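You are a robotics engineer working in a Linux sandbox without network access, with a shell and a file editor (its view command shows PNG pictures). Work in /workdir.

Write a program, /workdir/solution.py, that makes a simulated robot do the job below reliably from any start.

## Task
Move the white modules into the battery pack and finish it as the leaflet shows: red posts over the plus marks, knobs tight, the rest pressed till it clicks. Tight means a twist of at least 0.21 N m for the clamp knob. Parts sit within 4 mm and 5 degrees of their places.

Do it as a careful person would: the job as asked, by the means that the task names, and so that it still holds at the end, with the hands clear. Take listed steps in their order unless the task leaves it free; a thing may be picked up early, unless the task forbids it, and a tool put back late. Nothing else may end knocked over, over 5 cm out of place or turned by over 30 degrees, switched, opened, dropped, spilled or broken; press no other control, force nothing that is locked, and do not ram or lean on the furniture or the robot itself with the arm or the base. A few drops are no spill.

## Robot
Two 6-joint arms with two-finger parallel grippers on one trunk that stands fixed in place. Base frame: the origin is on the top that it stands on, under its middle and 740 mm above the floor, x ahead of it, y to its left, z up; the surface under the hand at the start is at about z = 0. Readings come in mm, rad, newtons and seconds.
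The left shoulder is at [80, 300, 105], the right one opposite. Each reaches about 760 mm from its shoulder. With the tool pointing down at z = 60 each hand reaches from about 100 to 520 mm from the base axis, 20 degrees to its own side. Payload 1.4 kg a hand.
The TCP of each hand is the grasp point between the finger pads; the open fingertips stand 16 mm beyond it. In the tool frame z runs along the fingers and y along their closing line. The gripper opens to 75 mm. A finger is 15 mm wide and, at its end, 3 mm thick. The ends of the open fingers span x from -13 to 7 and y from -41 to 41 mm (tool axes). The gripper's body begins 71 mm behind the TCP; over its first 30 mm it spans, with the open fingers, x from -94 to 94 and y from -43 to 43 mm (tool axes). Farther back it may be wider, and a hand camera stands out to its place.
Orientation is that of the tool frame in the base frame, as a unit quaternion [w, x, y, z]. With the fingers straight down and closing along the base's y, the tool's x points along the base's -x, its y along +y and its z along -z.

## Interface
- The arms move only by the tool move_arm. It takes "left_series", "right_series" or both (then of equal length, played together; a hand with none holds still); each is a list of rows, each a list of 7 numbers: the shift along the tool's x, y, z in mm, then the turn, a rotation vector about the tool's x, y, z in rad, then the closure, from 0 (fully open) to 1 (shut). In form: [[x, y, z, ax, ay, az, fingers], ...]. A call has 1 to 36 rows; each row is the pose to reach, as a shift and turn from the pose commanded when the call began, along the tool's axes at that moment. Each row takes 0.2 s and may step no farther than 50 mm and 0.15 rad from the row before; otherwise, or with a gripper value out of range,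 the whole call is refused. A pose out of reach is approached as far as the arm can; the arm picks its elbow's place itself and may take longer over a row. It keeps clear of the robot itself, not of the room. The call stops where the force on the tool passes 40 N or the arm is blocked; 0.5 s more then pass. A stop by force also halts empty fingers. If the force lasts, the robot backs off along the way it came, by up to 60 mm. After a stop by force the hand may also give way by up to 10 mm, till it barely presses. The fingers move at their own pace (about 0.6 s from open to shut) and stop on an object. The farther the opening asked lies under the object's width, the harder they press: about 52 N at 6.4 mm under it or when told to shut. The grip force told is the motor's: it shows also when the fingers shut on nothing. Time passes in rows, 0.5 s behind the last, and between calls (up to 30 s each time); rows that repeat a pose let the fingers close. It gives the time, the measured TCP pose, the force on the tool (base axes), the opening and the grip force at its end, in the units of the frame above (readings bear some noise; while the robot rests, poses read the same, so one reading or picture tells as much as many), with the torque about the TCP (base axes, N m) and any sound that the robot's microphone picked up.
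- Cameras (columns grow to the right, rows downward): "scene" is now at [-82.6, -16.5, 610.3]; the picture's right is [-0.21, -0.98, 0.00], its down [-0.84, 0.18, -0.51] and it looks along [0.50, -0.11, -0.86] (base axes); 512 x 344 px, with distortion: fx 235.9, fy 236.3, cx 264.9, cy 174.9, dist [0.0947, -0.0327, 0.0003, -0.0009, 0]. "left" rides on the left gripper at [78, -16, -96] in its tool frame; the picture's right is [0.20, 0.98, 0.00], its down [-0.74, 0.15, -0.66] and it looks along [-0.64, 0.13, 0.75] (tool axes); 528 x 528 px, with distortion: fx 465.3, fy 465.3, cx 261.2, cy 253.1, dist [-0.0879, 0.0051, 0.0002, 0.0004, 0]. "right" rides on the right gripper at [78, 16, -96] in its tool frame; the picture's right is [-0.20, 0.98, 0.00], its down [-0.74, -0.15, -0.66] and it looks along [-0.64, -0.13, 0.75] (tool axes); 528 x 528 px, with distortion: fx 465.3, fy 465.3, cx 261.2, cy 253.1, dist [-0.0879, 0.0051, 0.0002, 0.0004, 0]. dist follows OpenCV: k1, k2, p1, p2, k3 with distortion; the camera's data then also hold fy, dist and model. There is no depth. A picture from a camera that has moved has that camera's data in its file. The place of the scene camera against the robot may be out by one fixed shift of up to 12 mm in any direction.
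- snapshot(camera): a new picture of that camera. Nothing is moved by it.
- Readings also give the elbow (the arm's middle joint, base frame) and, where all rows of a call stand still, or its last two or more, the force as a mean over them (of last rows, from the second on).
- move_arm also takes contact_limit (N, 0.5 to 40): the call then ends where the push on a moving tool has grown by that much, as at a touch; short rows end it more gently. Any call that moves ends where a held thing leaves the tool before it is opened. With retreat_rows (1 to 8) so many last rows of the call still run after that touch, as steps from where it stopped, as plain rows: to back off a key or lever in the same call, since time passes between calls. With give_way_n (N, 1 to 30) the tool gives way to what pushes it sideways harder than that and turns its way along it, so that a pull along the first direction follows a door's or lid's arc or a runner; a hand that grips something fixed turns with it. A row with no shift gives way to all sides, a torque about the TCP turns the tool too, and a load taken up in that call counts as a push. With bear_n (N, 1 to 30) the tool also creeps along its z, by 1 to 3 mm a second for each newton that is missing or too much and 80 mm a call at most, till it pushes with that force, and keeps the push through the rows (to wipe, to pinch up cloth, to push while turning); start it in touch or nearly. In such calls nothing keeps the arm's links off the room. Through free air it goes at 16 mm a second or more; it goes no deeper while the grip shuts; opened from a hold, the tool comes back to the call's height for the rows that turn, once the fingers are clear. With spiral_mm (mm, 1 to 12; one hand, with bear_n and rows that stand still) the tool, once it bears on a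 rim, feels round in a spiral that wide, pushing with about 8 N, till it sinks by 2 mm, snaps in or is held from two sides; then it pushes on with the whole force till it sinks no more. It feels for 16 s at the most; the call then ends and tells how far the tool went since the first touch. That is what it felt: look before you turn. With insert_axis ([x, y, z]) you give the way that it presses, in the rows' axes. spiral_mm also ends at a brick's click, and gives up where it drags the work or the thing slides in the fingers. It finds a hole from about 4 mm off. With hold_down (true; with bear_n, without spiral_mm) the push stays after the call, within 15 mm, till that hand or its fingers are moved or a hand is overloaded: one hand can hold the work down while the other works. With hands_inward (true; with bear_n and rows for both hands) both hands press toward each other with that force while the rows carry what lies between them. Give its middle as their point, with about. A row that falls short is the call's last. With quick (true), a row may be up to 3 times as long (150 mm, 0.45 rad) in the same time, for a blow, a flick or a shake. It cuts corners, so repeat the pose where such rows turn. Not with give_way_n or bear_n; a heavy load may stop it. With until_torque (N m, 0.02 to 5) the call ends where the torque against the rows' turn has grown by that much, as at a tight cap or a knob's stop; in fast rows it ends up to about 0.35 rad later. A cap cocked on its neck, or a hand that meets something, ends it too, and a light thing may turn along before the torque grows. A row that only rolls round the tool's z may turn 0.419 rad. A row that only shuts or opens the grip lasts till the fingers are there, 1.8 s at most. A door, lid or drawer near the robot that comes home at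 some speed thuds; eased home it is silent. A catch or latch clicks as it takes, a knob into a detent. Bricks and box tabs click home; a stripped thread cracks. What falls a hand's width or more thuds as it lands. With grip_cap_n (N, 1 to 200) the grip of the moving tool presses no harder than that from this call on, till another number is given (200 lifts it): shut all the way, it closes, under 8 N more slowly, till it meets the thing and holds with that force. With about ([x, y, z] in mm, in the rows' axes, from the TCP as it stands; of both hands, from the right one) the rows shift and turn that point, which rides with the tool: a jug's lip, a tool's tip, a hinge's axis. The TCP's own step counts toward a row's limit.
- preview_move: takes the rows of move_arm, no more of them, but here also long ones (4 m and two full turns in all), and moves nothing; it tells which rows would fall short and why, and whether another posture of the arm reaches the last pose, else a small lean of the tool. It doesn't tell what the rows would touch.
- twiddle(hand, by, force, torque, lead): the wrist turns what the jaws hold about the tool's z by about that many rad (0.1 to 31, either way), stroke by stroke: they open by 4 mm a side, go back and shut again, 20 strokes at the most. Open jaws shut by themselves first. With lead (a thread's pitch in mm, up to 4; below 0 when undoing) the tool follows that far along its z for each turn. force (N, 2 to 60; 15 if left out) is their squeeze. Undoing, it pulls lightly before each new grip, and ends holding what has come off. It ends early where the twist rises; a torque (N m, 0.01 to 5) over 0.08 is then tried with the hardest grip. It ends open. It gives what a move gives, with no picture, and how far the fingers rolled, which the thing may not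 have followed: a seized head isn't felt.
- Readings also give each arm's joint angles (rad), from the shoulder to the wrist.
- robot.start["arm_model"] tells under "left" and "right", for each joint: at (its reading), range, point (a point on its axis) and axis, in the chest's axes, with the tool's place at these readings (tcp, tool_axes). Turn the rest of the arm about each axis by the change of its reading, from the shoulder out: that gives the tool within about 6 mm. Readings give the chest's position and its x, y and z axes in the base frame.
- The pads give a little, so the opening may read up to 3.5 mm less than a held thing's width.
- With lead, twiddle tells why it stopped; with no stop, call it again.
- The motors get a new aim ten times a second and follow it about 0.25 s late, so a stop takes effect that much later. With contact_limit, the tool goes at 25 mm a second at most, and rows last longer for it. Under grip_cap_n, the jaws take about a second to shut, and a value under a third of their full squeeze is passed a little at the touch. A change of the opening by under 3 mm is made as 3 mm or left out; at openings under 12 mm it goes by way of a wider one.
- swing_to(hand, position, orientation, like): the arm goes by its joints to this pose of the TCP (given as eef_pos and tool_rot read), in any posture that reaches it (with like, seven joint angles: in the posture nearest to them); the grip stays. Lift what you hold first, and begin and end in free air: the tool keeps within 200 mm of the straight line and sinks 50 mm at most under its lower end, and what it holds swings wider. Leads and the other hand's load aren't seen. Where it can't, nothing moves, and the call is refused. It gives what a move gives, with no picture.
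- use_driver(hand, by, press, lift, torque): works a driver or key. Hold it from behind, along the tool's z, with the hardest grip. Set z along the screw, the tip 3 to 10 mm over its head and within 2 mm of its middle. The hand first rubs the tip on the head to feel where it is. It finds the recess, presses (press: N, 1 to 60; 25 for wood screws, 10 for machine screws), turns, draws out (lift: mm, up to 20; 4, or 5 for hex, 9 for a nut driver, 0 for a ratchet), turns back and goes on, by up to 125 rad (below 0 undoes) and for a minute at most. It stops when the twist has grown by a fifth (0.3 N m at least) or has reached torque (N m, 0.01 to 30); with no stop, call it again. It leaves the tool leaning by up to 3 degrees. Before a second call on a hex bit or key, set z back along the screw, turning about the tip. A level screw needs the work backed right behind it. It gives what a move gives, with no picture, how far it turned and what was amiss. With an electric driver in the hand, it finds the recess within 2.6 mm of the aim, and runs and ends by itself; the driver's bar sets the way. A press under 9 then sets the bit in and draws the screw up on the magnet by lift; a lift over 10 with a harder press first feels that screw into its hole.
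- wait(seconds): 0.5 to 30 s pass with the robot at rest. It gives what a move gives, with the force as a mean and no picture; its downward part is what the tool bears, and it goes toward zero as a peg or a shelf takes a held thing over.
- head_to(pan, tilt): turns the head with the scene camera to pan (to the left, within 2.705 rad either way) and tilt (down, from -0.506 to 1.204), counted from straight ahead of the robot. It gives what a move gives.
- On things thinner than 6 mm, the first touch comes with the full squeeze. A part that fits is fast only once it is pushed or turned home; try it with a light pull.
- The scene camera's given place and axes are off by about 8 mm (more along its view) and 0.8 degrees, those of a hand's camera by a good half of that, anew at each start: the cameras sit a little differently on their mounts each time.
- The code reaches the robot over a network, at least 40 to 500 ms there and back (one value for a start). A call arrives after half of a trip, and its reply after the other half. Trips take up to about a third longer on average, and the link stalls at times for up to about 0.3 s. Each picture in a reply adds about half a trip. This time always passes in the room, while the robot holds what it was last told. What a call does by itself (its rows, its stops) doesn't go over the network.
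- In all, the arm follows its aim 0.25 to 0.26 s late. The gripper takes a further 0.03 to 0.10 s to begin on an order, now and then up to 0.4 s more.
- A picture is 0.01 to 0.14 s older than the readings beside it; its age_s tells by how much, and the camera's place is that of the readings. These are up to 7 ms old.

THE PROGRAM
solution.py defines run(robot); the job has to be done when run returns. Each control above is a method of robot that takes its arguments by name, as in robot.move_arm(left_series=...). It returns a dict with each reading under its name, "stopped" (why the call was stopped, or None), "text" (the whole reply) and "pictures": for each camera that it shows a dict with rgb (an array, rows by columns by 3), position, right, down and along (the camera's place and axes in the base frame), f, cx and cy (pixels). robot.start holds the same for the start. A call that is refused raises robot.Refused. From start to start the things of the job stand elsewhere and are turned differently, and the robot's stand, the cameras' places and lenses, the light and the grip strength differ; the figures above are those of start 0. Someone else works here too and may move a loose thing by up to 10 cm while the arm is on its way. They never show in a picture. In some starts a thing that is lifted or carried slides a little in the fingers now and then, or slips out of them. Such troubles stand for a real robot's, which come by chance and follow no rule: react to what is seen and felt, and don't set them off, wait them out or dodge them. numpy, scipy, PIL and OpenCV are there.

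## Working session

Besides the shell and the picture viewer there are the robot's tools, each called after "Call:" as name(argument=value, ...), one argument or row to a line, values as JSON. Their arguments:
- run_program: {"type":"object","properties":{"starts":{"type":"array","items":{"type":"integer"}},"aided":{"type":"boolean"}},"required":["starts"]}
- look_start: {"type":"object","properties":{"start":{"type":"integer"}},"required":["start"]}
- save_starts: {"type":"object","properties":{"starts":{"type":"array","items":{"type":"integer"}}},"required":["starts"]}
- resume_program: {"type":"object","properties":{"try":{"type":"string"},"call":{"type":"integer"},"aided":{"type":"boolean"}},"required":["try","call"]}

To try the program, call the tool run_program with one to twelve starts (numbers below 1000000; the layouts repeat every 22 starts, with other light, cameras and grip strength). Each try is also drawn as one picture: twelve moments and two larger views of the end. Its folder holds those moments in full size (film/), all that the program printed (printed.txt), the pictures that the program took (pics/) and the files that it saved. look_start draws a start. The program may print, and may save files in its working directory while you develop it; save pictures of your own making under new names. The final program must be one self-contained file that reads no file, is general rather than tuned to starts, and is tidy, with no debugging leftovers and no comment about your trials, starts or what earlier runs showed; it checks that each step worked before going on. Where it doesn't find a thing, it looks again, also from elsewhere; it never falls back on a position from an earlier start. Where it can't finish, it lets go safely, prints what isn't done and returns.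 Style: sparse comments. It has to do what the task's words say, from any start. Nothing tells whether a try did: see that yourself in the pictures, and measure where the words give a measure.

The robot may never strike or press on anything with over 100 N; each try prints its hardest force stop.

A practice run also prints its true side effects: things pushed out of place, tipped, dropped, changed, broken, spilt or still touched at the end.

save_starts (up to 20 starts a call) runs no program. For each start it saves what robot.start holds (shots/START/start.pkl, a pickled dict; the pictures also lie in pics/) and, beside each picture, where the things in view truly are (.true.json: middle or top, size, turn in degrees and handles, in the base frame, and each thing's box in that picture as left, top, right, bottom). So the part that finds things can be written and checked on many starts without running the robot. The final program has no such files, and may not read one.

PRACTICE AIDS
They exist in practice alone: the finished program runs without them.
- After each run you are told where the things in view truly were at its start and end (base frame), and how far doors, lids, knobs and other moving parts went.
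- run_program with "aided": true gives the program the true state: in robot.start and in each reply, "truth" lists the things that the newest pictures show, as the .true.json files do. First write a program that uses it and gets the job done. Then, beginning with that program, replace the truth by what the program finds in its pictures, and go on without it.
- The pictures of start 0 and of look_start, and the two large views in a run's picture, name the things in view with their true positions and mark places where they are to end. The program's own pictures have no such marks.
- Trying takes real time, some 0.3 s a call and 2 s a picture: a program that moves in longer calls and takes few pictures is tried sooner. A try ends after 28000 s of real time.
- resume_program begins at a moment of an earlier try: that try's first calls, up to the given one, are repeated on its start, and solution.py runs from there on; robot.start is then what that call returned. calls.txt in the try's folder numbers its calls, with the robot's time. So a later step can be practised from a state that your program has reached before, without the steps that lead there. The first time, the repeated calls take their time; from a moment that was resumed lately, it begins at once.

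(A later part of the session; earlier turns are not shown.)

```bash
cd /workdir; cat src/g_arm.py src/i_cell.py
```

```text
# Driving an arm: its joints are soft and stick, so each is led by what it is expected to trail.

STIFFNESS = np.array([80.0, 80.0, 80.0, 10.0, 10.0, 10.0])
LEAD = np.array([0.0, 0.0, 0.0, 0.6, 0.6, 0.5])
AIM_NOISE = spread(0.55, 0.115)
FULL_GAP = 75.0


class Trouble(Exception):
    pass


class NoWay(Trouble):
    pass


class Slip(Trouble):
    pass


class Missing(Trouble):
    pass


class Lag:
    """Learns how far each joint rests short of its command, by its load and the way it moved last."""

    def __init__(self):
        self.x = np.zeros((6, 6))
        self.x[:, 2] = np.array([0.45, 0.9, 1.1, 1.35, 1.05, 0.75]) * DEG
        self.x[1:3, 3] = 0.02 * DEG
        sd = np.column_stack([np.full(6, 0.25), 3 / STIFFNESS, [0.15, 0.35, 0.35, 0.35, 0.3, 0.25], 3 / STIFFNESS,
                              np.full(6, 0.1), np.full(6, 0.08)]) * DEG
        self.local = sd[:, 4:]
        self.P = np.array([np.diag(row ** 2) for row in sd])
        self.at = np.zeros(6)

    @staticmethod
    def terms(weight, way):
        return np.column_stack([np.ones(6), weight, way, way * np.abs(weight), np.ones(6), way])

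    def expected(self, weight, way):
        return np.sum(self.x * self.terms(weight, way), axis=1)

    def learn(self, q, weight, way, lag, noise):
        keep, self.at = math.exp(-np.abs(q - self.at).max() / 0.6 - 0.02), q
        fade = np.array([1, 1, 1, 1, keep, keep])
        self.x *= fade
        self.P *= np.outer(fade, fade)
        self.P[:, [4, 5], [4, 5]] += self.local ** 2 * (1 - keep ** 2)
        for j in np.flatnonzero(way):
            h = self.terms(weight, way)[j]
            gain, miss = self.P[j] @ h, lag[j] - h @ self.x[j]
            variance = h @ gain + noise[j]
            variance *= max(1.0, abs(miss) / (2 * math.sqrt(variance)))
            self.x[j] += gain * miss / variance
            self.P[j] -= np.outer(gain, gain) / variance


def eased(count):
    t = np.arange(1, count + 1) / count
    return t * t * (3 - 2 * t)


def ways_along(path):
    """The way in which each joint is to be led in each row of a path, and how far it goes after its last turn."""
    way, extreme, turn, ways = np.zeros(6), path[0], path[0], []
    for q in list(path[2:]) + [path[-1]]:
        moved = q - extreme
        turning = (np.abs(moved) > 0.06 * DEG) & (np.sign(moved) != way)
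        way, turn = np.where(turning, np.sign(moved), way), np.where(turning, extreme, turn)
        extreme = np.where(moved * way > 0, q, extreme)
        ways.append(way)
    return np.array(ways), np.where(turn == path[0], np.inf, np.abs(extreme - turn))


class Arm:
    def __init__(self, robot, world, hand):
        self.robot, self.world, self.hand = robot, world, hand
        self.posture, self.lag = world.arms[hand], Lag()
        self.closure, self.push, self.push_at = 0.0, 0.0, np.zeros(3)
        self.sounds, self.other, self.adrift = [], None, False
        self.read(robot.start)
        self.command = self.reading

    def read(self, reply):
        self.reading = pose(reply[self.hand + "_eef_pos"], from_quat(reply[self.hand + "_tool_rot"]))
        self.posture.q = ik(self.hand, self.reading)[0]
        self.posture.gap = float(reply[self.hand + "_finger_gap"])
        self.torque = np.array(reply[self.hand + "_torque"], float)

    def call(self, name, **arguments):
        reply = getattr(self.robot, name)(**arguments)
        self.read(reply)
        self.other.read(reply)
        if reply.get("heard"):
            self.sounds.append(str(reply["heard"]))
        for arm in (self, self.other) if reply.get("stopped") else ():
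            arm.command, arm.adrift = arm.reading, True
        return reply

    def heard(self, *words):
        return any(word in sound for sound in self.sounds for word in words)

    @property
    def tool(self):
        return self.world.tool(self.hand)

    def anchor(self):
        """Makes the commanded pose a known one; a stop of either arm leaves it unknown."""
        self.push, self.posture.push = 0.0, np.zeros(6)
        T = fk(self.hand, self.led(self.posture.q, np.zeros(6), 0.0)[0])
        self.adrift = True
        with contextlib.suppress(self.robot.Refused):
            if not self.call("swing_to", hand=self.hand, position=T[:3, 3].tolist(), orientation=to_quat(T[:3, :3]),
                             like=joints_as_read(self.hand, self.posture.q))["stopped"]:
                self.command, self.adrift = T, False

    def led(self, q, way, push):
        """The command under which the joints rest at q, pushing down with that force."""
        frames = chain(self.hand, q)
        own, weight = own_weight(frames), self.posture.weight(frames)
        exerted = torque_of(frames, apply(frames[-1], self.push_at), np.array([0, 0, -push]))
        return q + self.lag.expected(weight, way) + (exerted + own - weight) / STIFFNESS, weight, exerted

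    def send(self, commands, **limits):
        """Gives True where one of the limits has ended the move."""
        poses = [self.command]
        for target in commands:
            T = fk(self.hand, within_limits(target, 0.005))
            parts = int(max(np.linalg.norm(T[:3, 3] - poses[-1][:3, 3]) / 46, angle_between(T, poses[-1]) / 0.135)) + 1
            poses += [blend(poses[-1], T, k / parts) for k in range(1, parts + 1)]
        for first in range(1, len(poses), 36):
            steps = [inv(self.command) @ T for T in poses[first:first + 36]]
            rows = [[*D[:3, 3].tolist(), *rotvec(D[:3, :3]).tolist(), self.closure] for D in steps]
            reply = self.call("move_arm", **{self.hand + "_series": rows}, **limits)
            if reply["stopped"] or any("out of reach" in key for key in reply):
                self.command = self.reading
                self.anchor()
            else:
                self.command = poses[first:first + 36][-1]
            if reply["stopped"] and limits:
                return True
            if reply["stopped"]:
                raise (Slip if "left the tool" in reply["stopped"] else Trouble)(reply["stopped"].split(";")[0])
            if any("leant on" in key for key in reply):
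                raise Trouble(f"the {self.hand} arm touches something")
        return False

    def follow(self, path, push=0.0, touching=False, **limits):
        """Takes the joints through a path of readings, while the downward push goes over to that force."""
        if self.adrift and not self.push:
            self.anchor()
        count = max(len(path), math.ceil(abs(push - self.push) / 4))
        path = np.array([self.posture.q] + list(path) + [path[-1]] * (count - len(path) + 2))
        pushes = self.push + (push - self.push) * np.minimum(np.arange(1, len(path)) / count, 1)
        ways, run = ways_along(path)
        commands = [self.led(q, way, force)[0] + LEAD * step
                    for q, way, force, step in zip(path[1:], ways, pushes, np.diff(path, axis=0))]
        resting, weight, exerted = self.led(path[-1], np.zeros(6), push)
        touching = touching or push or self.push
        self.push, self.posture.push = push, exerted
        if self.send(commands + ([] if push else [resting]), **limits):
            return True
        self.posture.way = np.where(ways[-1] != 0, ways[-1], self.posture.way)
        if not touching:
            if np.linalg.norm(fk(self.hand, path[-1])[:3, 3] - self.reading[:3, 3]) > 22:
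                self.relax()
                raise Trouble(f"the {self.hand} arm is held up")
            LAGS.append((self.hand, self.posture.held and (self.posture.held.kind.name, apply(self.posture.held.T, self.posture.held.shape.middle)), path[-1], self.posture.q, ways[-1], run, self.led(path[-1], ways[-1], 0)[0], len(path))) #dbg
            inverse = np.linalg.pinv(jacobian(chain(self.hand, path[-1])))
            lag = self.lag.expected(weight, ways[-1]) + path[-1] - self.posture.q
            self.lag.learn(path[-1], weight, ways[-1] * (run > 0.5 * DEG), lag, inverse ** 2 @ AIM_NOISE ** 2 + (0.05 * DEG) ** 2)
        return False

    def joints_for(self, T):
        return self.world.joints_for(self.hand, T, self.posture.way)

    def line(self, A, B, step=20.0):
        count = math.ceil(1.5 * max(np.linalg.norm(B[:3, 3] - A[:3, 3]) / step, angle_between(A, B) / 0.08))
        return [self.joints_for(blend(A, B, s)) for s in eased(max(count, 3))]

    def move(self, T, step=20.0, **how):
        return self.follow(self.line(self.tool, T, step), **how)

    def miss(self, T, points):
        """How far points that ride with the tool are from their places at pose T; height counts for less."""
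        return float(np.linalg.norm((apply(self.tool, points) - apply(T, points)) * (1, 1, 0.5), axis=1).max())

    def settle(self, T, points, within, tries=5):
        for attempt in range(tries):
            if self.miss(T, points) < within * (1 + 0.15 * attempt):
                break
            self.move(T, 10)
        return self.miss(T, points)

    def relax(self):
        self.follow([self.posture.q], touching=True)

    def holds(self, width):
        return self.closure == 1 and -5 < self.posture.gap - width < 4.5

    def grip(self, gap):
        self.closure = float(np.clip(1 - gap / FULL_GAP, 0, 1))
        self.call("move_arm", **{self.hand + "_series": [[0.0] * 6 + [self.closure]]})


# Both arms and the cameras together: getting about, and finding what is on the table.

PARKED = np.array([1.35, -0.05, 1.0, 1.3, 0.0, 0.0])


class Cell:
    def __init__(self, robot):
        self.robot, self.world = robot, World()
        self.arms = {hand: Arm(robot, self.world, hand) for hand in HANDS}
        self.arms["left"].other, self.arms["right"].other = self.arms["right"], self.arms["left"]
        self.eyes = Eyes(robot, self.world)
        self.planner = Planner(self.world, self.eyes.ground)
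        self.parked, self.started, self.surveyed = set(), False, False

    @property
    def chassis(self):
        return self.world.all(CHASSIS)[0]

    def go(self, hand, q):
        self.arms[hand].follow(self.planner.path(hand, q))

    def park(self, hand):
        if hand not in self.parked:
            self.go(hand, PARKED * (SIDE[hand], 1, 1, 1, 1, 1))
            self.parked.add(hand)

    def take_up(self, hand):
        """Makes a hand the working one, with the other out of its way."""
        self.park(self.arms[hand].other.hand)
        self.parked.discard(hand)
        return self.arms[hand]

    def travel(self, hand, T):
        self.go(hand, self.take_up(hand).joints_for(T))

    def nearer_hand(self, point):
        return "left" if point[1] > 0 else "right"

    def bring_camera(self, point, distance=330.0, aside=0.0, hands=HANDS):
        """Sets a hand's camera where it sees a point; gives that hand, or None where there is no such view."""
        for hand in sorted(hands, key=lambda hand: hand != self.nearer_hand(point)):
            if np.linalg.norm(point - arm_foot(hand)) < 900:
                self.take_up(hand)
                T = self.planner.view_pose(hand, point, distance, aside)
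                with contextlib.suppress(NoWay):
                    if T is not None:
                        self.travel(hand, T)
                        return hand
        return None

    def look_at(self, point, distance=330.0, aside=0.0, hands=HANDS):
        hand = self.bring_camera(point, distance, aside, hands)
        return self.eyes.look(hand) if hand else []

    def scan(self, pans=(0.0, 0.6, -0.6), tilt=1.0):
        for hand in HANDS:
            self.park(hand)
        fitted = []
        for pan in pans:
            self.robot.head_to(pan=pan, tilt=tilt)
            fitted += self.eyes.look("scene")
        return fitted

    def lift_clear(self):
        """Raises both hands from where they start, straight up."""
        for hand, arm in self.arms.items():
            if hand not in self.parked:
                arm.follow(rows_through(hand, [arm.posture.q, self.planner.raised(hand, arm.posture.q, 240)]))

    def calibrate(self, hand):
        middle = apply(self.chassis.T, (0, -24, 10))
        toward = unit((arm_foot(hand) - middle) * (1, 1, 0)) * max(np.linalg.norm(arm_foot(hand) - middle) - 520, 0)
        for distance, aside in ((400, 0), (300, 0.9), (300, -0.9)):
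            self.look_at(middle + toward, distance, aside, [hand])

    def search(self, kinds, patient=True, looks=30):
        """Follows up leads and looks over the table that nothing accounts for, till none of these kinds is missing."""
        eyes, ground = self.eyes, self.eyes.ground
        fresh = np.min([np.linalg.norm(ground.points - arm_foot(hand), axis=-1) for hand in HANDS], axis=0) < 740
        for leaflet in self.world.all(LEAFLET):
            x, y, _ = np.moveaxis(apply(inv(leaflet.T), ground.points), -1, 0)
            fresh &= (np.abs(x) > 235 + 0.4 * y) | (y < -15)
        lost = [eyes.last_seen.pop(kind) for kind in kinds if kind in eyes.last_seen]
        for count in range(looks if patient else 6 * len(lost)):
            wanted = set(kinds) & set(eyes.missing())
            if not wanted:
                break
            if count == 12:
                eyes.lost |= wanted
                self.scan()
            eyes.leads = [(kind, T, score) for kind, T, score in eyes.leads if eyes.lacks(kind) and eyes.is_vacant(kind, T)]
            leads = [3 * score * ground.near(apply(T, kind.shape.middle), 25) for kind, T, score in eyes.leads if kind in wanted]
            worth = np.max([0.6 * ground.unexplained(self.planner.obstacles()) + 0.01 * ground.outline] + leads, axis=0)
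            worth = worth + sum(1.5 * ground.near(point, 130) * ground.outline for point in lost)
            place = ground.points[np.unravel_index((worth * fresh).argmax(), worth.shape)]
            fresh = fresh * (1 - 0.75 * ground.near(place, 80))
            self.look_at(place, 330, (0, 0.8, -0.8)[count % 3])
            dbg('search', [k.name for k in wanted], place) #dbg

    def regain(self, things):
        """Looks for things that may have been moved together, ever farther from where they were."""
        hands = [hand for hand, arm in self.world.arms.items() if not arm.held]
        for shift in (3, 12, 45):
            self.world.shake(things, shift)
            pan = math.atan2(things[0].T[1, 3], things[0].T[0, 3] + 80)
            if things[0] in self.scan([pan]) + self.look_at(things[0].T[:3, 3], hands=hands):
                return
        raise Missing(f"the {things[0]} is not where it was")

    def survey(self):
        for hand in HANDS if not self.started else ():
            self.world.fit(hand, self.eyes.view_of(hand, self.robot.start["pictures"][hand]), None, least=0.45)
        self.started = True
        self.lift_clear()
        self.scan()
        if not self.world.all(CHASSIS):
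            self.scan((0.3, -0.3), 0.85)
            self.search([CHASSIS])
        if not self.world.all(CHASSIS):
            raise Missing("the chassis was not found")
        for hand in HANDS:
            self.calibrate(hand)
        for hand in HANDS:
            self.park(hand)
        self.eyes.drop_guesses()
        self.scan()
        dbg('leaflet', [t.T[:3, 3] for t in self.world.all(LEAFLET)]) #dbg
        self.search(KINDS, looks=12)
        self.surveyed = True
```

```bash
cd /workdir; cat src/h_plan.py
```

```text
# Planning: room for the arm, paths, and the grasps and stopovers that bring a part to its place.

ROOMY, HEADROOM, LEAST_MARGIN = 15.0, 88.0, 0.04
READY = np.array([0.0, -0.35, 1.55, 1.25, 0.0, 0.0])


class Stop:
    """A place for a part; mouth is the height over it at which the part meets the rim of what takes it."""

    def __init__(self, where, turn=0.0, mouth=0.0, base=None, seat=None, cost=0.0):
        self.where, self.turn, self.mouth, self.base, self.seat, self.cost = where, turn, mouth, base, seat, cost

    def pose(self, rise=0.0):
        return shifted(self.where() @ flat(0, 0, self.turn), (0, 0, rise))


def berth(hand, q, gaps):
    """How far hand and wrist, at these readings, stay outside the room that the robot keeps clear about itself."""
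    frames, column = chain(hand, q), arm_foot(hand) * (1, -1, 1)
    tools, shoulder = frames[-1], frames[1]
    fingers = np.vstack([FINGER_BALLS * (1, s, 1, 1) for s in BOTH])
    balls = np.vstack([fingers, HAND_BALLS * (1, SIDE[hand], 1, 1)])
    P = np.einsum("nij,kj->nki", tools[:, :3, :3], balls[:, :3]) + tools[:, None, :3, 3]
    P[:, :4] += np.sign(fingers[:, 1:2]) * (np.reshape(gaps, (-1, 1)) / 2 * tools[:, :3, 1])[:, None]
    least = np.min([np.linalg.norm(F[:, :2, 3] - column[:2], axis=1) for F in frames[3:5]], axis=0) - PARKED_RADIUS - WRIST_RADIUS
    for points, rods in ((P, FIXED_RODS + [(column + 80 * Z, column + 370 * Z, PARKED_RADIUS)]),
                         ((P - shoulder[:, None, :3, 3]) @ shoulder[:, :3, :3], SHOULDER_RODS)):
        for a, b, radius in rods:
            along = np.subtract(b, a)
            off = points - a - np.clip((points - a) @ along / (along @ along), 0, 1)[..., None] * along
            least = np.minimum(least, (np.linalg.norm(off, axis=-1) - balls[:, 3]).min(1) - radius)
    return least


def turns_of(kind):
    return np.arange(0, 2 * math.pi - 0.01, kind.period if kind.period > 1 else math.pi / 6)


class Planner:
    def __init__(self, world, ground):
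        self.world, self.ground = world, ground
        self.failures = []

    def margin(self, hand, T):
        return self.world.rough_joints(hand, T)[1]

    def easiest(self, hand, tools):
        """The first of these poses that is well within reach and clear of the robot, or else the best of them."""
        q, margins = self.world.rough_joints(hand, np.array(tools))
        return tools[np.minimum(np.minimum(margins / 0.12, (berth(hand, q, self.world.arms[hand].gap) - 4) / 12), 1).argmax()]

    def obstacles(self, hand=None, without=None):
        found = [(t.shape, t.T) for t in self.world.things if not t.hand and t is not without] + [(TRUNK, np.eye(4))]
        for other in HANDS if hand else ():
            if other != hand:
                arm = self.world.arms[other]
                frames = self.world.links(other, arm.q)
                found += [(LINKS[0], frames[0])] + list(zip(BERTHS, frames))[1:]
                found += [(arm.held.shape, self.world.where(arm.held))] if arm.held else []
        return found

    @staticmethod
    def room_for(shape, T, obstacles, most=ROOMY):
        return min([most] + [gap_between(shape, T, other, at, most) for other, at in obstacles])

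    @staticmethod
    def hand_parts(T, gap, held):
        return [(fingers_shape(round(gap)), T, 0), (CASING, T, 2)] + ([(held.shape, T @ held.T, 0)] if held else [])

    def lowest(self, T, gap, held):
        return min(apply(at, shape.hull)[:, 2].min() - extra for shape, at, extra in self.hand_parts(T, gap, held))

    def room(self, hand, T, gap, obstacles, held=None, most=ROOMY):
        """The least distance of arm, hand and load from the table and the obstacles; the bulkier parts need more."""
        q = self.world.rough_joints(hand, T)[0]
        frames = self.world.links(hand, q)
        least = min(most, self.lowest(T, gap, held), berth(hand, q[None], gap)[0] - 3)
        for shape, at, extra in self.hand_parts(T, gap, held):
            least = self.room_for(shape, at, obstacles, least + 2.5 * extra) - 2.5 * extra
        if held:
            least = self.room_for(held.shape, T @ held.T, list(zip(LINKS, frames))[:2], least)
        for shape, at in list(zip(LINKS, frames))[2:]:
            least = min(least, apply(at, shape.hull)[:, 2].min() - 8, self.room_for(shape, at, obstacles, least + 8) - 8)
        return least

    def opening(self, hand, T, width, obstacles):
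        """The gap to open to at a grasp, and the room that is then left on the fingers' tighter side."""
        best = (-np.inf, FULL_GAP)
        for gap in np.minimum(width + np.array([20, 14, 10, 7]), FULL_GAP):
            if (gap - width) / 2 > best[0]:
                best = max(best, (min(self.room(hand, T, gap, obstacles, most=8), (gap - width) / 2), float(gap)))
        return best[::-1]

    def clear_rise(self, thing, T):
        obstacles = self.obstacles(without=thing)
        rises = (h for h in range(20, 120, 8) if self.room_for(thing.shape, shifted(T, (0, 0, h)), obstacles) > 7)
        return next(rises, 120)

    def raised(self, hand, q, height):
        """A posture with the tool at that height: straight up as far as that goes, then by the shoulder."""
        T = fk(hand, q)
        for z in np.arange(T[2, 3] + 10, height + 5, 10):
            higher, margin = ik(hand, shifted(T, (0, 0, z - T[2, 3])))
            if margin < 0.08:
                break
            q = higher
        while fk(hand, q)[2, 3] < height - 6 and q[1] > -1.2:
            q = q - (0, 0.02, 0, 0, 0, 0)
        return q

    def detours(self, hand, start, goal):
        """Postures to go by, the plainest first."""
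        low = max(fk(hand, q)[2, 3] for q in (start, goal))
        yield []
        ups = [[self.raised(hand, q, low + h) for q in (start, goal)] for h in (0, 25, 55, 90, 140, 200)]
        yield from ups
        tucked = [np.concatenate([q[:1], READY[1:5], q[5:]]) for q in (start, goal)]
        yield from ([up[0], *tucked, up[1]] for up in ups[2:5:2])
        yield tucked
        rng = self.world.rng
        for _ in range(150):
            ends = [((start, goal), *ups)[k][side] for side, k in enumerate(rng.integers(0, 4, 2))]
            between = np.clip(ends + rng.normal(size=(2, 6)) * (0.5, 0.3, 0.4, 0.4, 0.3, 0.6), Q_LOW + 0.45, Q_HIGH - 0.1)
            yield [ends[0], *between[rng.random(2) < 0.65], ends[1]]

    def path(self, hand, goal):
        """Rows of joint readings from where the arm is to the readings goal, high enough for what may have been moved."""
        arm, obstacles = self.world.arms[hand], self.obstacles(hand)

        def survey(q):
            T = self.world.arm_pose(hand, q, arm.way)
            return self.room(hand, T, arm.gap, obstacles, arm.held), self.lowest(T, arm.gap, arm.held), T[:3, 3]

        rooms, heights, ends = map(np.array, zip(survey(arm.q), survey(goal)))
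        best = (np.inf, None)
        for count, between in enumerate(self.detours(hand, arm.q, goal)):
            rows, lack = rows_through(hand, [arm.q, *between, goal]), 0.0
            for q in rows[:-1]:
                room, height, at = survey(q)
                far = np.linalg.norm(ends - at, axis=1)
                lack = max(lack, min(ROOMY - 1, *(rooms - 2 + 0.2 * far)) - room, 0.2 * (min(HEADROOM, *(heights - 6 + 0.6 * far)) - height))
                lack = lack if room > min(7, *(rooms - 2 + 0.05 * far)) else np.inf
                if lack >= best[0]:
                    break
            best = min(best, (lack, rows), key=lambda option: option[0])
            if best[0] <= 0.3 * max(count - 8, 0):
                return best[1]
        raise NoWay(f"no free way for the {hand} arm")

    def spots(self, thing, most):
        """Free places on the table, the roomiest first."""
        size = np.sort(thing.shape.high - thing.shape.low)[1] / 2
        room = self.ground.room(self.obstacles(without=thing))
        cells = self.ground.points
        usable = (room > size + 14) & (cells[..., 0] > 70) & (cells[..., 0] < 540) & (np.abs(cells[..., 1]) < 560)
        merit = np.where(usable, np.minimum(room - size, 70) - 0.12 * np.abs(cells[..., 1]), -np.inf)
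        found = []
        while len(found) < most and np.isfinite(merit.max()):
            found.append(cells[np.unravel_index(merit.argmax(), merit.shape)])
            merit[np.linalg.norm(cells - found[-1], axis=-1) < 65] = -np.inf
        return found

    def table_stops(self, thing):
        """Places on the table, with the part lying as it is laid out or, less safely, standing on its foot or otherwise."""
        rests = thing.kind.rests
        ways = [(rests[0], 0.0)] + [(rests[-1], 2.5)] * (thing.kind in (MONITOR, PLUG)) + [(T, 2.0) for T in thing.kind.falls * thing.fallen]
        return [Stop(lambda T=flat(*spot[:2], yaw) @ rest: T, cost=cost) for spot in self.spots(thing, 32 if len(ways) < 3 else 16) for rest, cost in ways
                for yaw in np.arange(12) * math.pi / 6]

    def costs(self, tools, grasps, rises, margins):
        """For each pose of a part, hand and grasp: how awkward it is, by the arm's limits, the tool's lean and what has failed."""
        lean = np.arccos(np.clip(-tools[..., 2, 2], -1, 1))
        lowest = np.minimum((tools[..., 2, :3] @ CASING.hull.T).min(-1) - 3, (tools[..., 2, :3] @ fingers_shape(40).hull.T).min(-1))
        base = np.where((lean < 1.12) & (lowest + tools[..., 2, 3] > 0.5), 1.5 * lean ** 2 + [g.cost for g in grasps], np.inf)
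        above = tools.copy()
        above[..., 2, 3] += np.array(rises)[:, None]
        gaps, costs = np.broadcast_to([g.span + 10 for g in grasps], lean.shape), []
        for hand in HANDS:
            q, margin = self.world.rough_joints(hand, tools)
            margin = np.minimum(margin, self.margin(hand, above) + 0.02)
            cost = np.where(margin > margins, base + 30 * np.maximum(0.3 - margin, 0) ** 2 + 60 * np.maximum(0.085 - margin, 0), np.inf)
            near = np.isfinite(cost) & (tools[..., 0, 3] < 380)
            if near.any():
                clear = berth(hand, q[near], gaps[near])
                cost[near] += np.where(clear > 4, np.maximum(22 - clear, 0) ** 2 / 90, np.inf)
            for T in (T for by, T in self.failures if by == hand):
                turn = np.arccos(np.clip((np.sum(tools[..., :3, :3] * T[:3, :3], axis=(-1, -2)) - 1) / 2, -1, 1))
                cost += 2.5 * np.exp(-turn / 0.3 - np.sum((tools[..., :3, 3] - T[:3, 3]) ** 2, axis=-1) / 50 ** 2)
            costs.append(cost)
        return np.stack(costs, 1)

    def possible(self, thing, grasps):
        """Yields hand and grasp wherever there is reach and room to take a part as it lies, the handiest first."""
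        tools = np.array([thing.T @ g.entry for g in grasps]).reshape(1, -1, 4, 4)
        cost, obstacles = self.costs(tools, grasps, [12], LEAST_MARGIN)[0], self.obstacles(without=thing)
        for k in np.argsort(cost, axis=None)[:min(np.isfinite(cost).sum(), 400)]:
            hand, grasp = HANDS[k // len(grasps)], grasps[k % len(grasps)]
            if self.opening(hand, thing.T @ grasp.entry, grasp.span, obstacles)[1] > 0.8:
                yield hand, grasp

    def makeshifts(self, thing, most=30):
        """Grasps off the middle or askew by which a part that lies badly can be taken at all."""
        grasps = [Grasp(g.T, g.width, g.cost + 1 + (skew / 0.2) ** 2, skew, thing.T[2, :3])
                  for g in thing.kind.grasps + thing.kind.makeshifts + thing.kind.rightings * thing.fallen for skew in fan(0.42, 0.14)]
        return [grasp for _, grasp in itertools.islice(self.possible(thing, grasps), most)]

    def drag(self, thing):
        """Hand, grasp and shift by which a part that is out of reach can be drawn nearer, by its far edge or a handle."""
        if min(np.linalg.norm(thing.T[:3, 3] - arm_foot(hand)) for hand in HANDS) < 400:
            return None
        up, obstacles = thing.T[2, :3], self.obstacles(without=thing)
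        grasps = [Grasp(shifted(g.T, -up * abs(tilt) * g.width / 7), g.width, g.cost + (tilt / 0.25) ** 2, tilt, np.cross(g.T[:3, 1], up), 12)
                  for g in thing.kind.makeshifts if g.T[:3, 2] @ up < -0.75 for tilt in fan(0.6, 0.1)] + thing.kind.handles
        spare = min(10, self.room_for(thing.shape, thing.T, obstacles))
        for hand, grasp in self.possible(thing, grasps):
            T, inward = thing.T @ grasp.entry, unit((arm_foot(hand) - thing.T[:3, 3]) * (1, 1, 0))
            shifts = [np.zeros(3)]
            for turn in (0, 0.4, -0.4, 0.8, -0.8):
                for shift in np.arange(10, 121, 10)[:, None] * (rz(turn) @ inward):
                    if (self.room_for(thing.shape, shifted(thing.T, shift), obstacles) < spare
                            or self.margin(hand, shifted(T, shift)) < LEAST_MARGIN
                            or self.room(hand, shifted(T, shift), grasp.span + 7, obstacles) < 0.8):
                        break
                    shifts.append(shift)
            shift = max(shifts, key=inward.dot)
            if shift @ inward > 25:
                return hand, grasp, shift
        return None

    def route(self, thing, goals, stopovers=()):
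        """The cheapest way to one of the goals: its cost, and hand, grasp and stop of its first leg; None if there is none."""
        best = self.search(thing, goals, [])
        if best is None or best[0] > 4:
            stopovers = list(stopovers) + self.table_stops(thing)
            best = self.search(thing, goals, stopovers)
            if not thing.hand and (best is None or best[0] > 6):
                best = self.search(thing, goals, stopovers, self.makeshifts(thing)) or best
        return best

    def search(self, thing, goals, stopovers, makeshifts=()):
        grasps = thing.kind.grasps + thing.kind.rightings * thing.fallen
        plain, ends = len(grasps), slice(1, 1 + len(goals))
        grasps += [Grasp(inv(thing.T), thing.width)] if thing.hand else makeshifts
        stops = [None] + goals + stopovers
        poses = [self.world.where(thing)] + [stop.pose() for stop in stops[1:]]
        tools = np.array(poses)[:, None] @ np.array([g.T for g in grasps])
        tools[0] = poses[0] @ np.array([g.entry for g in grasps])
        rises = [12] + [self.clear_rise(thing, goals[0].pose())] * len(goals) + [25 + stop.mouth for stop in stopovers]
        margins = np.full(tools.shape[:2], 0.085)
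        margins[0] = margins[:, plain:] = LEAST_MARGIN
        puts = self.costs(tools, grasps, rises, margins)
        if thing.kind is KNOB:
            for k, hand in enumerate(HANDS):
                puts[ends, k] += 25 * (1 + tools[ends, :, 2, 2]).clip(0) ** 0.5 + (ik(hand, tools[ends])[0][..., 5] + 1.6).clip(0)
        picks = puts.copy()
        picks[1:, :, plain:] = np.inf
        puts[1:] += np.array([stop.cost for stop in stops[1:]])[:, None, None]
        if thing.hand:
            puts[ends, :, -1] += 5 * thing.setbacks ** 2
            picks[0] = np.inf
            picks[0, HANDS.index(thing.hand), -1] = 0
        else:
            puts[[bool(stop and stop.base) for stop in stops], :, plain:] = np.inf
        picks, puts = picks.reshape(len(stops), -1), puts.reshape(len(stops), -1)
        obstacles, checked = self.obstacles(without=thing), {(0, picks[0].argmin())} if thing.hand else set()
        for _ in range(900):
            total, legs = cheapest(picks, puts, len(goals))
            if not np.isfinite(total):
                return None
            touched = {(node, label) for start, label, stop in legs for node in (start, stop)}
            if checked.issuperset(touched):
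                _, label, stop = legs[0]
                return total, HANDS[label // len(grasps)], grasps[label % len(grasps)], stops[stop]
            for node, label in touched - checked:
                checked.add((node, label))
                hand, k = HANDS[label // len(grasps)], label % len(grasps)
                room = self.opening(hand, tools[node, k], grasps[k].width if node else grasps[k].span, obstacles)[1]
                more = 0.15 * max(6 - room, 0) if room > (-0.5 if thing.hand and k == plain else 0.8) else np.inf
                if node > len(goals) and not stops[node].base:
                    more += 2 * (room < 3)
                    if self.room_for(thing.shape, poses[node], obstacles) < 12:
                        puts[node] = np.inf
                picks[node, label] += more
                puts[node, label] += more
        return None

    def view_pose(self, hand, target, distance, aside=0.0):
        """A free pose of the tool from which its camera sees a point, from about that far and that far round."""
        other = next(name for name in HANDS if name != hand)
        screens = [(TRUNK, np.eye(4)), (CASING, self.world.tool(other))] + list(zip(LINKS, chain(other, self.world.arms[other].q)))
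        arm, mount, obstacles = self.world.arms[hand], self.world.mount(hand), self.obstacles(hand)
        bearing = math.atan2(*(target - arm_foot(hand))[1::-1])
        eye, sight = mount[:3, 3], mount[:3, :3] @ unit((0, -0.2, 1))
        grid = np.meshgrid(fan(3.0, 0.3), fan(0.75, 0.15), fan(0.6, 0.3), (0.7, 0.85, 1, 1.2, 1.5))
        turn, lean, tilt, farther = (values.ravel() for values in grid)
        tools = np.tile(np.eye(4), (len(turn), 1, 1))
        tools[:, :3, :3] = Rotation.from_euler("ZYX", np.column_stack([bearing + turn, math.pi - lean, tilt])).as_matrix()
        tools[:, :3, 3] = target - np.einsum("nij,nj->ni", tools[:, :3, :3], eye + sight * distance * farther[:, None])
        q, margins = self.world.rough_joints(hand, tools)
        costs = np.abs(turn - aside) + 1.5 * np.abs(lean + 0.3) + 3 * np.abs(farther - 1) + 2 * np.abs(tilt)
        usable = np.flatnonzero((margins > 0.1) & (q[:, 0] * SIDE[hand] > -1.75) & (tools[:, 2, 3] > HEADROOM + 30))
        for k in usable[np.argsort(costs[usable])][:300]:
            line = np.linspace(apply(tools[k], eye), target, 20)[:-1]
            own = list(zip(LINKS, chain(hand, q[k])))[:2]
            if all(shape.distance(apply(inv(at), line), 15) > 8 for shape, at in screens + own) and \
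                    self.room(hand, tools[k], arm.gap, obstacles, arm.held, 30) > 25:
                return tools[k]
        return None


def cheapest(picks, puts, goals, stopover=3.0):
    """The cheapest chain of at most four legs from node 0 to one of the next nodes: its cost and (start, label, stop) of each."""
    labels = np.arange(picks.shape[1])
    to = puts[1:1 + goals].argmin(0) + 1
    values, steps = [puts[to, labels]], [(to, None)]
    for _ in range(3 * (len(picks) > 1 + goals)):
        onward = picks + values[-1]
        onward[:1 + goals] = np.inf
        through = puts + onward.min(1)[:, None] + stopover
        to = through.argmin(0)
        values.append(through[to, labels])
        steps.append((to, onward.argmin(1)))
    totals = picks[0] + np.array(values)
    depth, label = np.unravel_index(totals.argmin(), totals.shape)
    legs, start = [], 0
    for to, following in steps[depth::-1]:
        legs.append((start, label, to[label]))
        start, label = to[label], None if following is None else following[to[label]]
    return float(totals.min()), legs


def rows_through(hand, postures):
    """Joint readings, row by row, along straight lines between postures, slowing down at each."""
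    rows = []
    for a, b in zip(postures, postures[1:]):
        poses = [fk(hand, a + s * (b - a)) for s in np.linspace(0, 1, 6)]
        length = sum(max(np.linalg.norm(B[:3, 3] - A[:3, 3]) / 36, angle_between(A, B) / 0.11) for A, B in zip(poses, poses[1:]))
        count = math.ceil(length) + 3
        speed = np.minimum(np.minimum(np.arange(count) + 1, count - np.arange(count) - 0.5), 3)
        rows += [a + s * (b - a) for s in np.cumsum(speed) / speed.sum()] if length > 0.01 else []
    return rows or [postures[-1]]
```

```bash
cd /workdir; cat src/j_job.py
```

```text
# Picking a part up and setting it down.

SLIDES = (spread((0.3, 0.1, 0.3), (0.2, 0.6, 0.2)), spread((4, 0.5, 4), (1, 6, 1)), spread((8, 1, 8), (2, 20, 2)))
SEATED = spread((0.4, 0.4, 0.3), (0.3, 0.3, 0.3))
TRIES = ((0, 0), (0, 0), (0, 0), (2, 0), (-2, 0), (0, 0), (0, 2), (0, -2), (4, 0), (-4, 0))
FINGERTIPS = np.array([(0, -20, 10), (0, 20, 10)])


def key_points(kind):
    """Points on a part's foot that have to meet their places."""
    reach = {FRAME: (STUD, 0), LINK: (BAY / 2, 0), MODULE: (25, 58), SPACER: (0, 47), MONITOR: (20, 0), PLUG: (15, 0)}.get(kind, (0, 0))
    return np.array([(s * reach[0], s * reach[1], 0) for s in BOTH])


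def heading(T):
    return yaw_of(T @ pose(R=ry(math.pi)))


def top_of(thing):
    return apply(thing.T, thing.shape.hull)[:, 2].max()


class Handler(Cell):
    def __init__(self, robot):
        super().__init__(robot)
        self.attempt = None

    @property
    def held(self):
        return next((thing for thing in self.world.things if thing.hand), None)

    def backed_off(self, hand, T, rise):
        """A pose that much higher, backed along the tool as far as the arm's reach allows."""
        back = -T[:3, 2] / max(-T[2, 2], 0.7)
        return self.planner.easiest(hand, [shifted(T, rise * (s * back + (1 - s) * Z)) for s in (1, 0.5, 0, 1.5)])

    def lift(self, hand, rise):
        arm = self.arms[hand]
        if self.planner.margin(hand, shifted(arm.tool, (0, 0, rise))) > 0.02:
            arm.move(shifted(arm.tool, (0, 0, rise)), 10, touching=True)
        else:
            arm.follow(rows_through(hand, [arm.posture.q, self.planner.raised(hand, arm.posture.q, arm.reading[2, 3] + rise + 6)]),
                       touching=True)

    def sees(self, hand, thing, view):
        """Whether a thing shows about where it is thought to be; it may have tipped or not have gone all the way in."""
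        self.eyes.look(hand, view)
        doubt = spread((4, 4, 2), (6, 6, 4) if thing.kind in (MONITOR, PLUG) or thing.fallen else (1.5, 1.5, 4))
        was = thing.T #dbg
        seen = thing in self.world.things and \
            self.world.best_fit(hand, view, thing, (0 * doubt, doubt), -thing.T[:3, :3] @ thing.shape.middle)
        if not seen or self.world.last_merit < 0.4 or angle_between(was, thing.T) > 3 * DEG or np.linalg.norm((was - thing.T)[:3, 3]) > 2.5: dbg('sees', seen, seen and '%.2f' % self.world.last_merit, mmdeg(difference(thing.T, was))) #dbg
        return seen

    def see_target(self, hand, thing, sd, surely=True):
        self.world.loosen(thing.at, sd)
        view = self.eyes.take(hand)
        if self.sees(hand, thing, view):
            self.mind_way_up(hand, view, thing)
        elif surely or thing not in self.world.things or self.eyes.shown(hand, view, thing)[0] > 0.4:
            self.eyes.lose(thing)
            raise Trouble(f"the {thing} is not where it was")

    def mind_way_up(self, hand, view, thing):
        if self.eyes.is_upended(hand, view, thing):
            raise Slip(f"the {thing} is the other way up")

    def see_load(self, thing, others=()):
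        """Fits the held thing, which may have slid, and the things that it is to meet; gives those of them that fit."""
        hand, helper = thing.hand, self.arms[thing.hand].other.hand
        if not self.arms[hand].holds(thing.width):
            raise Slip(f"the {thing} has slipped")
        view = self.eyes.take(hand)
        was = thing.T #dbg
        seen = self.world.best_fit(hand, view, thing, SLIDES, thing.T[:3, 3])
        if self.world.last_merit < 0.4 or np.linalg.norm(apply(thing.T, thing.shape.middle) - apply(was, thing.shape.middle)) > 2.5 or angle_between(was, thing.T) > 3 * DEG: dbg('load %.2f' % self.world.last_merit, mmdeg(difference(thing.T, was))) #dbg
        fitted = self.eyes.track(hand, view, others)
        if seen:
            self.mind_way_up(hand, view, thing)
        if helper not in self.parked:
            was = inv(self.chassis.T) @ self.world.where(thing) #dbg
            view = self.eyes.take(helper)
            self.eyes.track(helper, view, others)
            seen |= self.world.best_fit(helper, view, thing, (SLIDES[0] * (not seen), *SLIDES[1:]), thing.T[:3, 3])
            dbg('helper %.2f' % self.world.last_merit, mmdeg(difference(inv(self.chassis.T) @ self.world.where(thing), was))) #dbg
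        thing.unseen = 0 if seen else thing.unseen + 1
        return fitted

    def bring_helper(self, thing):
        """Sets the other hand's camera where it sees the held thing from another side."""
        helper = self.arms[thing.hand].other.hand
        points = apply(self.world.where(thing), key_points(thing.kind))
        target = min(points, key=lambda point: np.linalg.norm(point - arm_foot(helper)))
        across = math.atan2(*self.world.tool(thing.hand)[1::-1, 1]) - math.atan2(*(target - arm_foot(helper))[1::-1])
        T = self.planner.view_pose(helper, target, 230, wrap(across, math.pi))
        if T is not None:
            self.parked.discard(helper)
            with contextlib.suppress(NoWay):
                self.go(helper, self.arms[helper].joints_for(T))

    def take_hold(self, thing, hand, grasp):
        arm = self.take_up(hand)

        def tool_at(rise=0.0):
            return self.backed_off(hand, thing.T @ grasp.entry, rise)

        self.attempt = (hand, tool_at())
        gap = self.planner.opening(hand, tool_at(), grasp.span, self.planner.obstacles(without=thing))[0]
        dbg('pick', thing, hand, 'lean %.0f gap %.0f' % (math.acos(-tool_at()[2, 2]) / DEG, gap), thing.T[:3, 3], '' if grasp in thing.kind.grasps else 'MAKESHIFT %s %.0f' % (apply(grasp.T, (0, 0, 10)), angle_between(grasp.T, grasp.entry) / DEG)) #dbg
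        depth = top_of(thing) - apply(tool_at(), (0, 0, 16))[2]
        arm.closure = 1 - gap / FULL_GAP
        self.travel(hand, tool_at(depth + 35))
        self.see_target(hand, thing, spread((2, 2, 0), (0, 0, 2)), surely=False)
        arm.move(tool_at(depth + 6))
        self.see_target(hand, thing, spread((0.5, 0.5, 0), (0, 0, 0.5)))
        arm.settle(tool_at(depth + 6), FINGERTIPS, 0.3 * (gap - grasp.span), 3)
        arm.move(tool_at(), 10)
        self.eyes.track(hand, self.eyes.take(hand), [thing])
        if arm.miss(tool_at(), FINGERTIPS) > 7 or not arm.settle(tool_at(), FINGERTIPS, 1.3, 3) < 4:
            raise Trouble(f"the fingers do not get round the {thing}")
        off = mmdeg(difference(inv(tool_at()) @ arm.tool, np.eye(4))) #dbg
        arm.grip(0)
        dbg('at grasp', off, 'gap', arm.posture.gap, grasp.width) #dbg

    def draw_nearer(self, thing, hand, grasp, shift):
        arm = self.arms[hand]
        self.take_hold(thing, hand, grasp)
        before = arm.tool
        arm.move(shifted(before, shift), 8, touching=True)
        arm.grip(min(grasp.span + 14, FULL_GAP))
        thing.T = shifted(thing.T, (arm.tool - before)[:3, 3] * (1, 1, 0))
        arm.move(shifted(arm.tool, 55 * -arm.tool[:3, 2]), 10, touching=True)
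        self.see_target(hand, thing, spread((12, 12, 0), (0, 0, 12)))

    def pick(self, thing, hand, grasp):
        arm, world, rise = self.arms[hand], self.world, self.planner.clear_rise(thing, thing.T)
        self.take_hold(thing, hand, grasp)
        if not arm.holds(grasp.width):
            world.loosen(thing.at, spread((4, 4, 0), (0, 0, 6)))
            raise Trouble(f"the {thing} was missed")
        world.attach(thing, hand, grasp)
        if grasp not in thing.kind.grasps:
            world.loosen(thing.at, spread((2, 0.5, 2), (3, 4, 3)), thing.T[:3, 3])
            thing.setbacks, rise = 1, rise + 15
        self.lift(hand, rise)
        self.see_load(thing)

    def height_over(self, thing, stop):
        return apply(inv(stop.pose()) @ self.world.where(thing), key_points(thing.kind))[:, 2].max()

    def enter(self, thing, stop, has_entered):
        """Lowers the held thing onto a stop, looking and aiming anew till it has gone in."""
        hand, world = thing.hand, self.world
        arm = self.take_up(hand)
        beside = [stop.base] + [t for t in world.things if stop.seat and t.kind.mass and not t.loose] if stop.base else []

        def tool_at(rise):
            return stop.pose(rise) @ inv(thing.T)

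        def hover():
            self.travel(hand, tool_at(self.planner.clear_rise(thing, stop.pose()) + 8))
            return self.see_load(thing, beside)

        def off(): #dbg
            return mmdeg(difference(inv(stop.pose()) @ world.where(thing), np.eye(4))) #dbg
        dbg('put', thing, stop.seat and stop.seat.local[:3, 3], 'lean %.0f' % (math.acos(-tool_at(0)[2, 2]) / DEG), stop.pose()[:3, 3]) #dbg
        self.attempt = (hand, tool_at(0))
        world.shake(beside, 0.7)
        if not hover() and beside:
            dbg('BASE NOT SEEN') #dbg
            self.regain(beside)
            hover()
        arm.push_at = apply(thing.T, thing.shape.middle)
        for attempt, (ahead, aside) in enumerate(TRIES):
            if self.planner.margin(hand, tool_at(0)) < 0.01 or self.planner.opening(hand, tool_at(0), thing.width, self.planner.obstacles())[1] < -2:
                raise Trouble(f"the {thing} has shifted in the fingers")
            aim = rz(heading(arm.tool)) @ (ahead, aside, 0) * (0.7 if thing.kind is FRAME else 1)
            arm.move(shifted(tool_at(stop.mouth + 5), aim), 10)
            if attempt == (0 if thing.kind is FRAME or stop.cost or thing.kind is PLUG and stop.base or thing.unseen else 1):
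                self.bring_helper(thing)
            self.see_load(thing, beside)
            if stop.base and thing.unseen > 2:
                raise Trouble(f"the {thing} does not hang as it should")
            if stop.base:
                arm.settle(shifted(tool_at(stop.mouth + 3), aim), apply(thing.T, key_points(thing.kind)), 0.8)
            over = off() #dbg
            arm.sounds.clear()
            arm.move(shifted(tool_at(-1), aim), 6, push=3)
            dbg('over', over, 'down', off(), arm.sounds) #dbg
            if has_entered():
                return
        raise Trouble(f"the {thing} does not go in")

    def put(self, thing, stop):
        self.enter(thing, stop, lambda: not stop.base or self.height_over(thing, stop) < min(stop.mouth - 3, 8))
        self.let_go(thing, stop)
        if thing.unseen:
            self.eyes.lose(thing)

    def let_go(self, thing, stop):
        hand, world = thing.hand, self.world
        arm = self.take_up(hand)
        gap = self.planner.opening(hand, arm.tool, thing.width, self.planner.obstacles())[0]
        if stop.seat:
            world.detach(thing, stop.pose(), SEATED, world.place(stop.base))
            thing.loose = False
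        elif stop.base:
            world.detach(thing, stop.pose(), 2 * SEATED, world.place(stop.base))
        else:
            off = difference(world.where(thing), stop.pose()) * (1, 1, 0, 0, 0, 1)
            world.detach(thing, nudged(stop.pose(), off), spread((2, 2, 0.3), (0.5, 0.5, 2)), world.place(thing))
        arm.relax()
        arm.grip(gap)
        arm.move(self.backed_off(hand, arm.tool, top_of(thing) - apply(arm.tool, (0, 0, 16))[2] + 25), 10)

    def recover(self):
        """After a mishap: finds out what the hands still hold, and lifts them clear."""
        for hand, arm in self.arms.items():
            thing = arm.posture.held
            if hand in self.parked:
                continue
            if thing and not arm.holds(thing.width):
                self.world.detach(thing, self.world.where(thing), SEATED, None)
                self.eyes.lose(thing)
            with contextlib.suppress(Trouble):
                if arm.push:
                    arm.relax()
                if arm.closure == 1 and not arm.posture.held:
                    arm.grip(arm.posture.gap + 12)
                load = arm.posture.held
                lowest = apply(self.world.where(load), load.shape.hull)[:, 2].min() if load else arm.tool[2, 3] - 16
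                if lowest < 115:
                    self.lift(hand, 125 - lowest)
```

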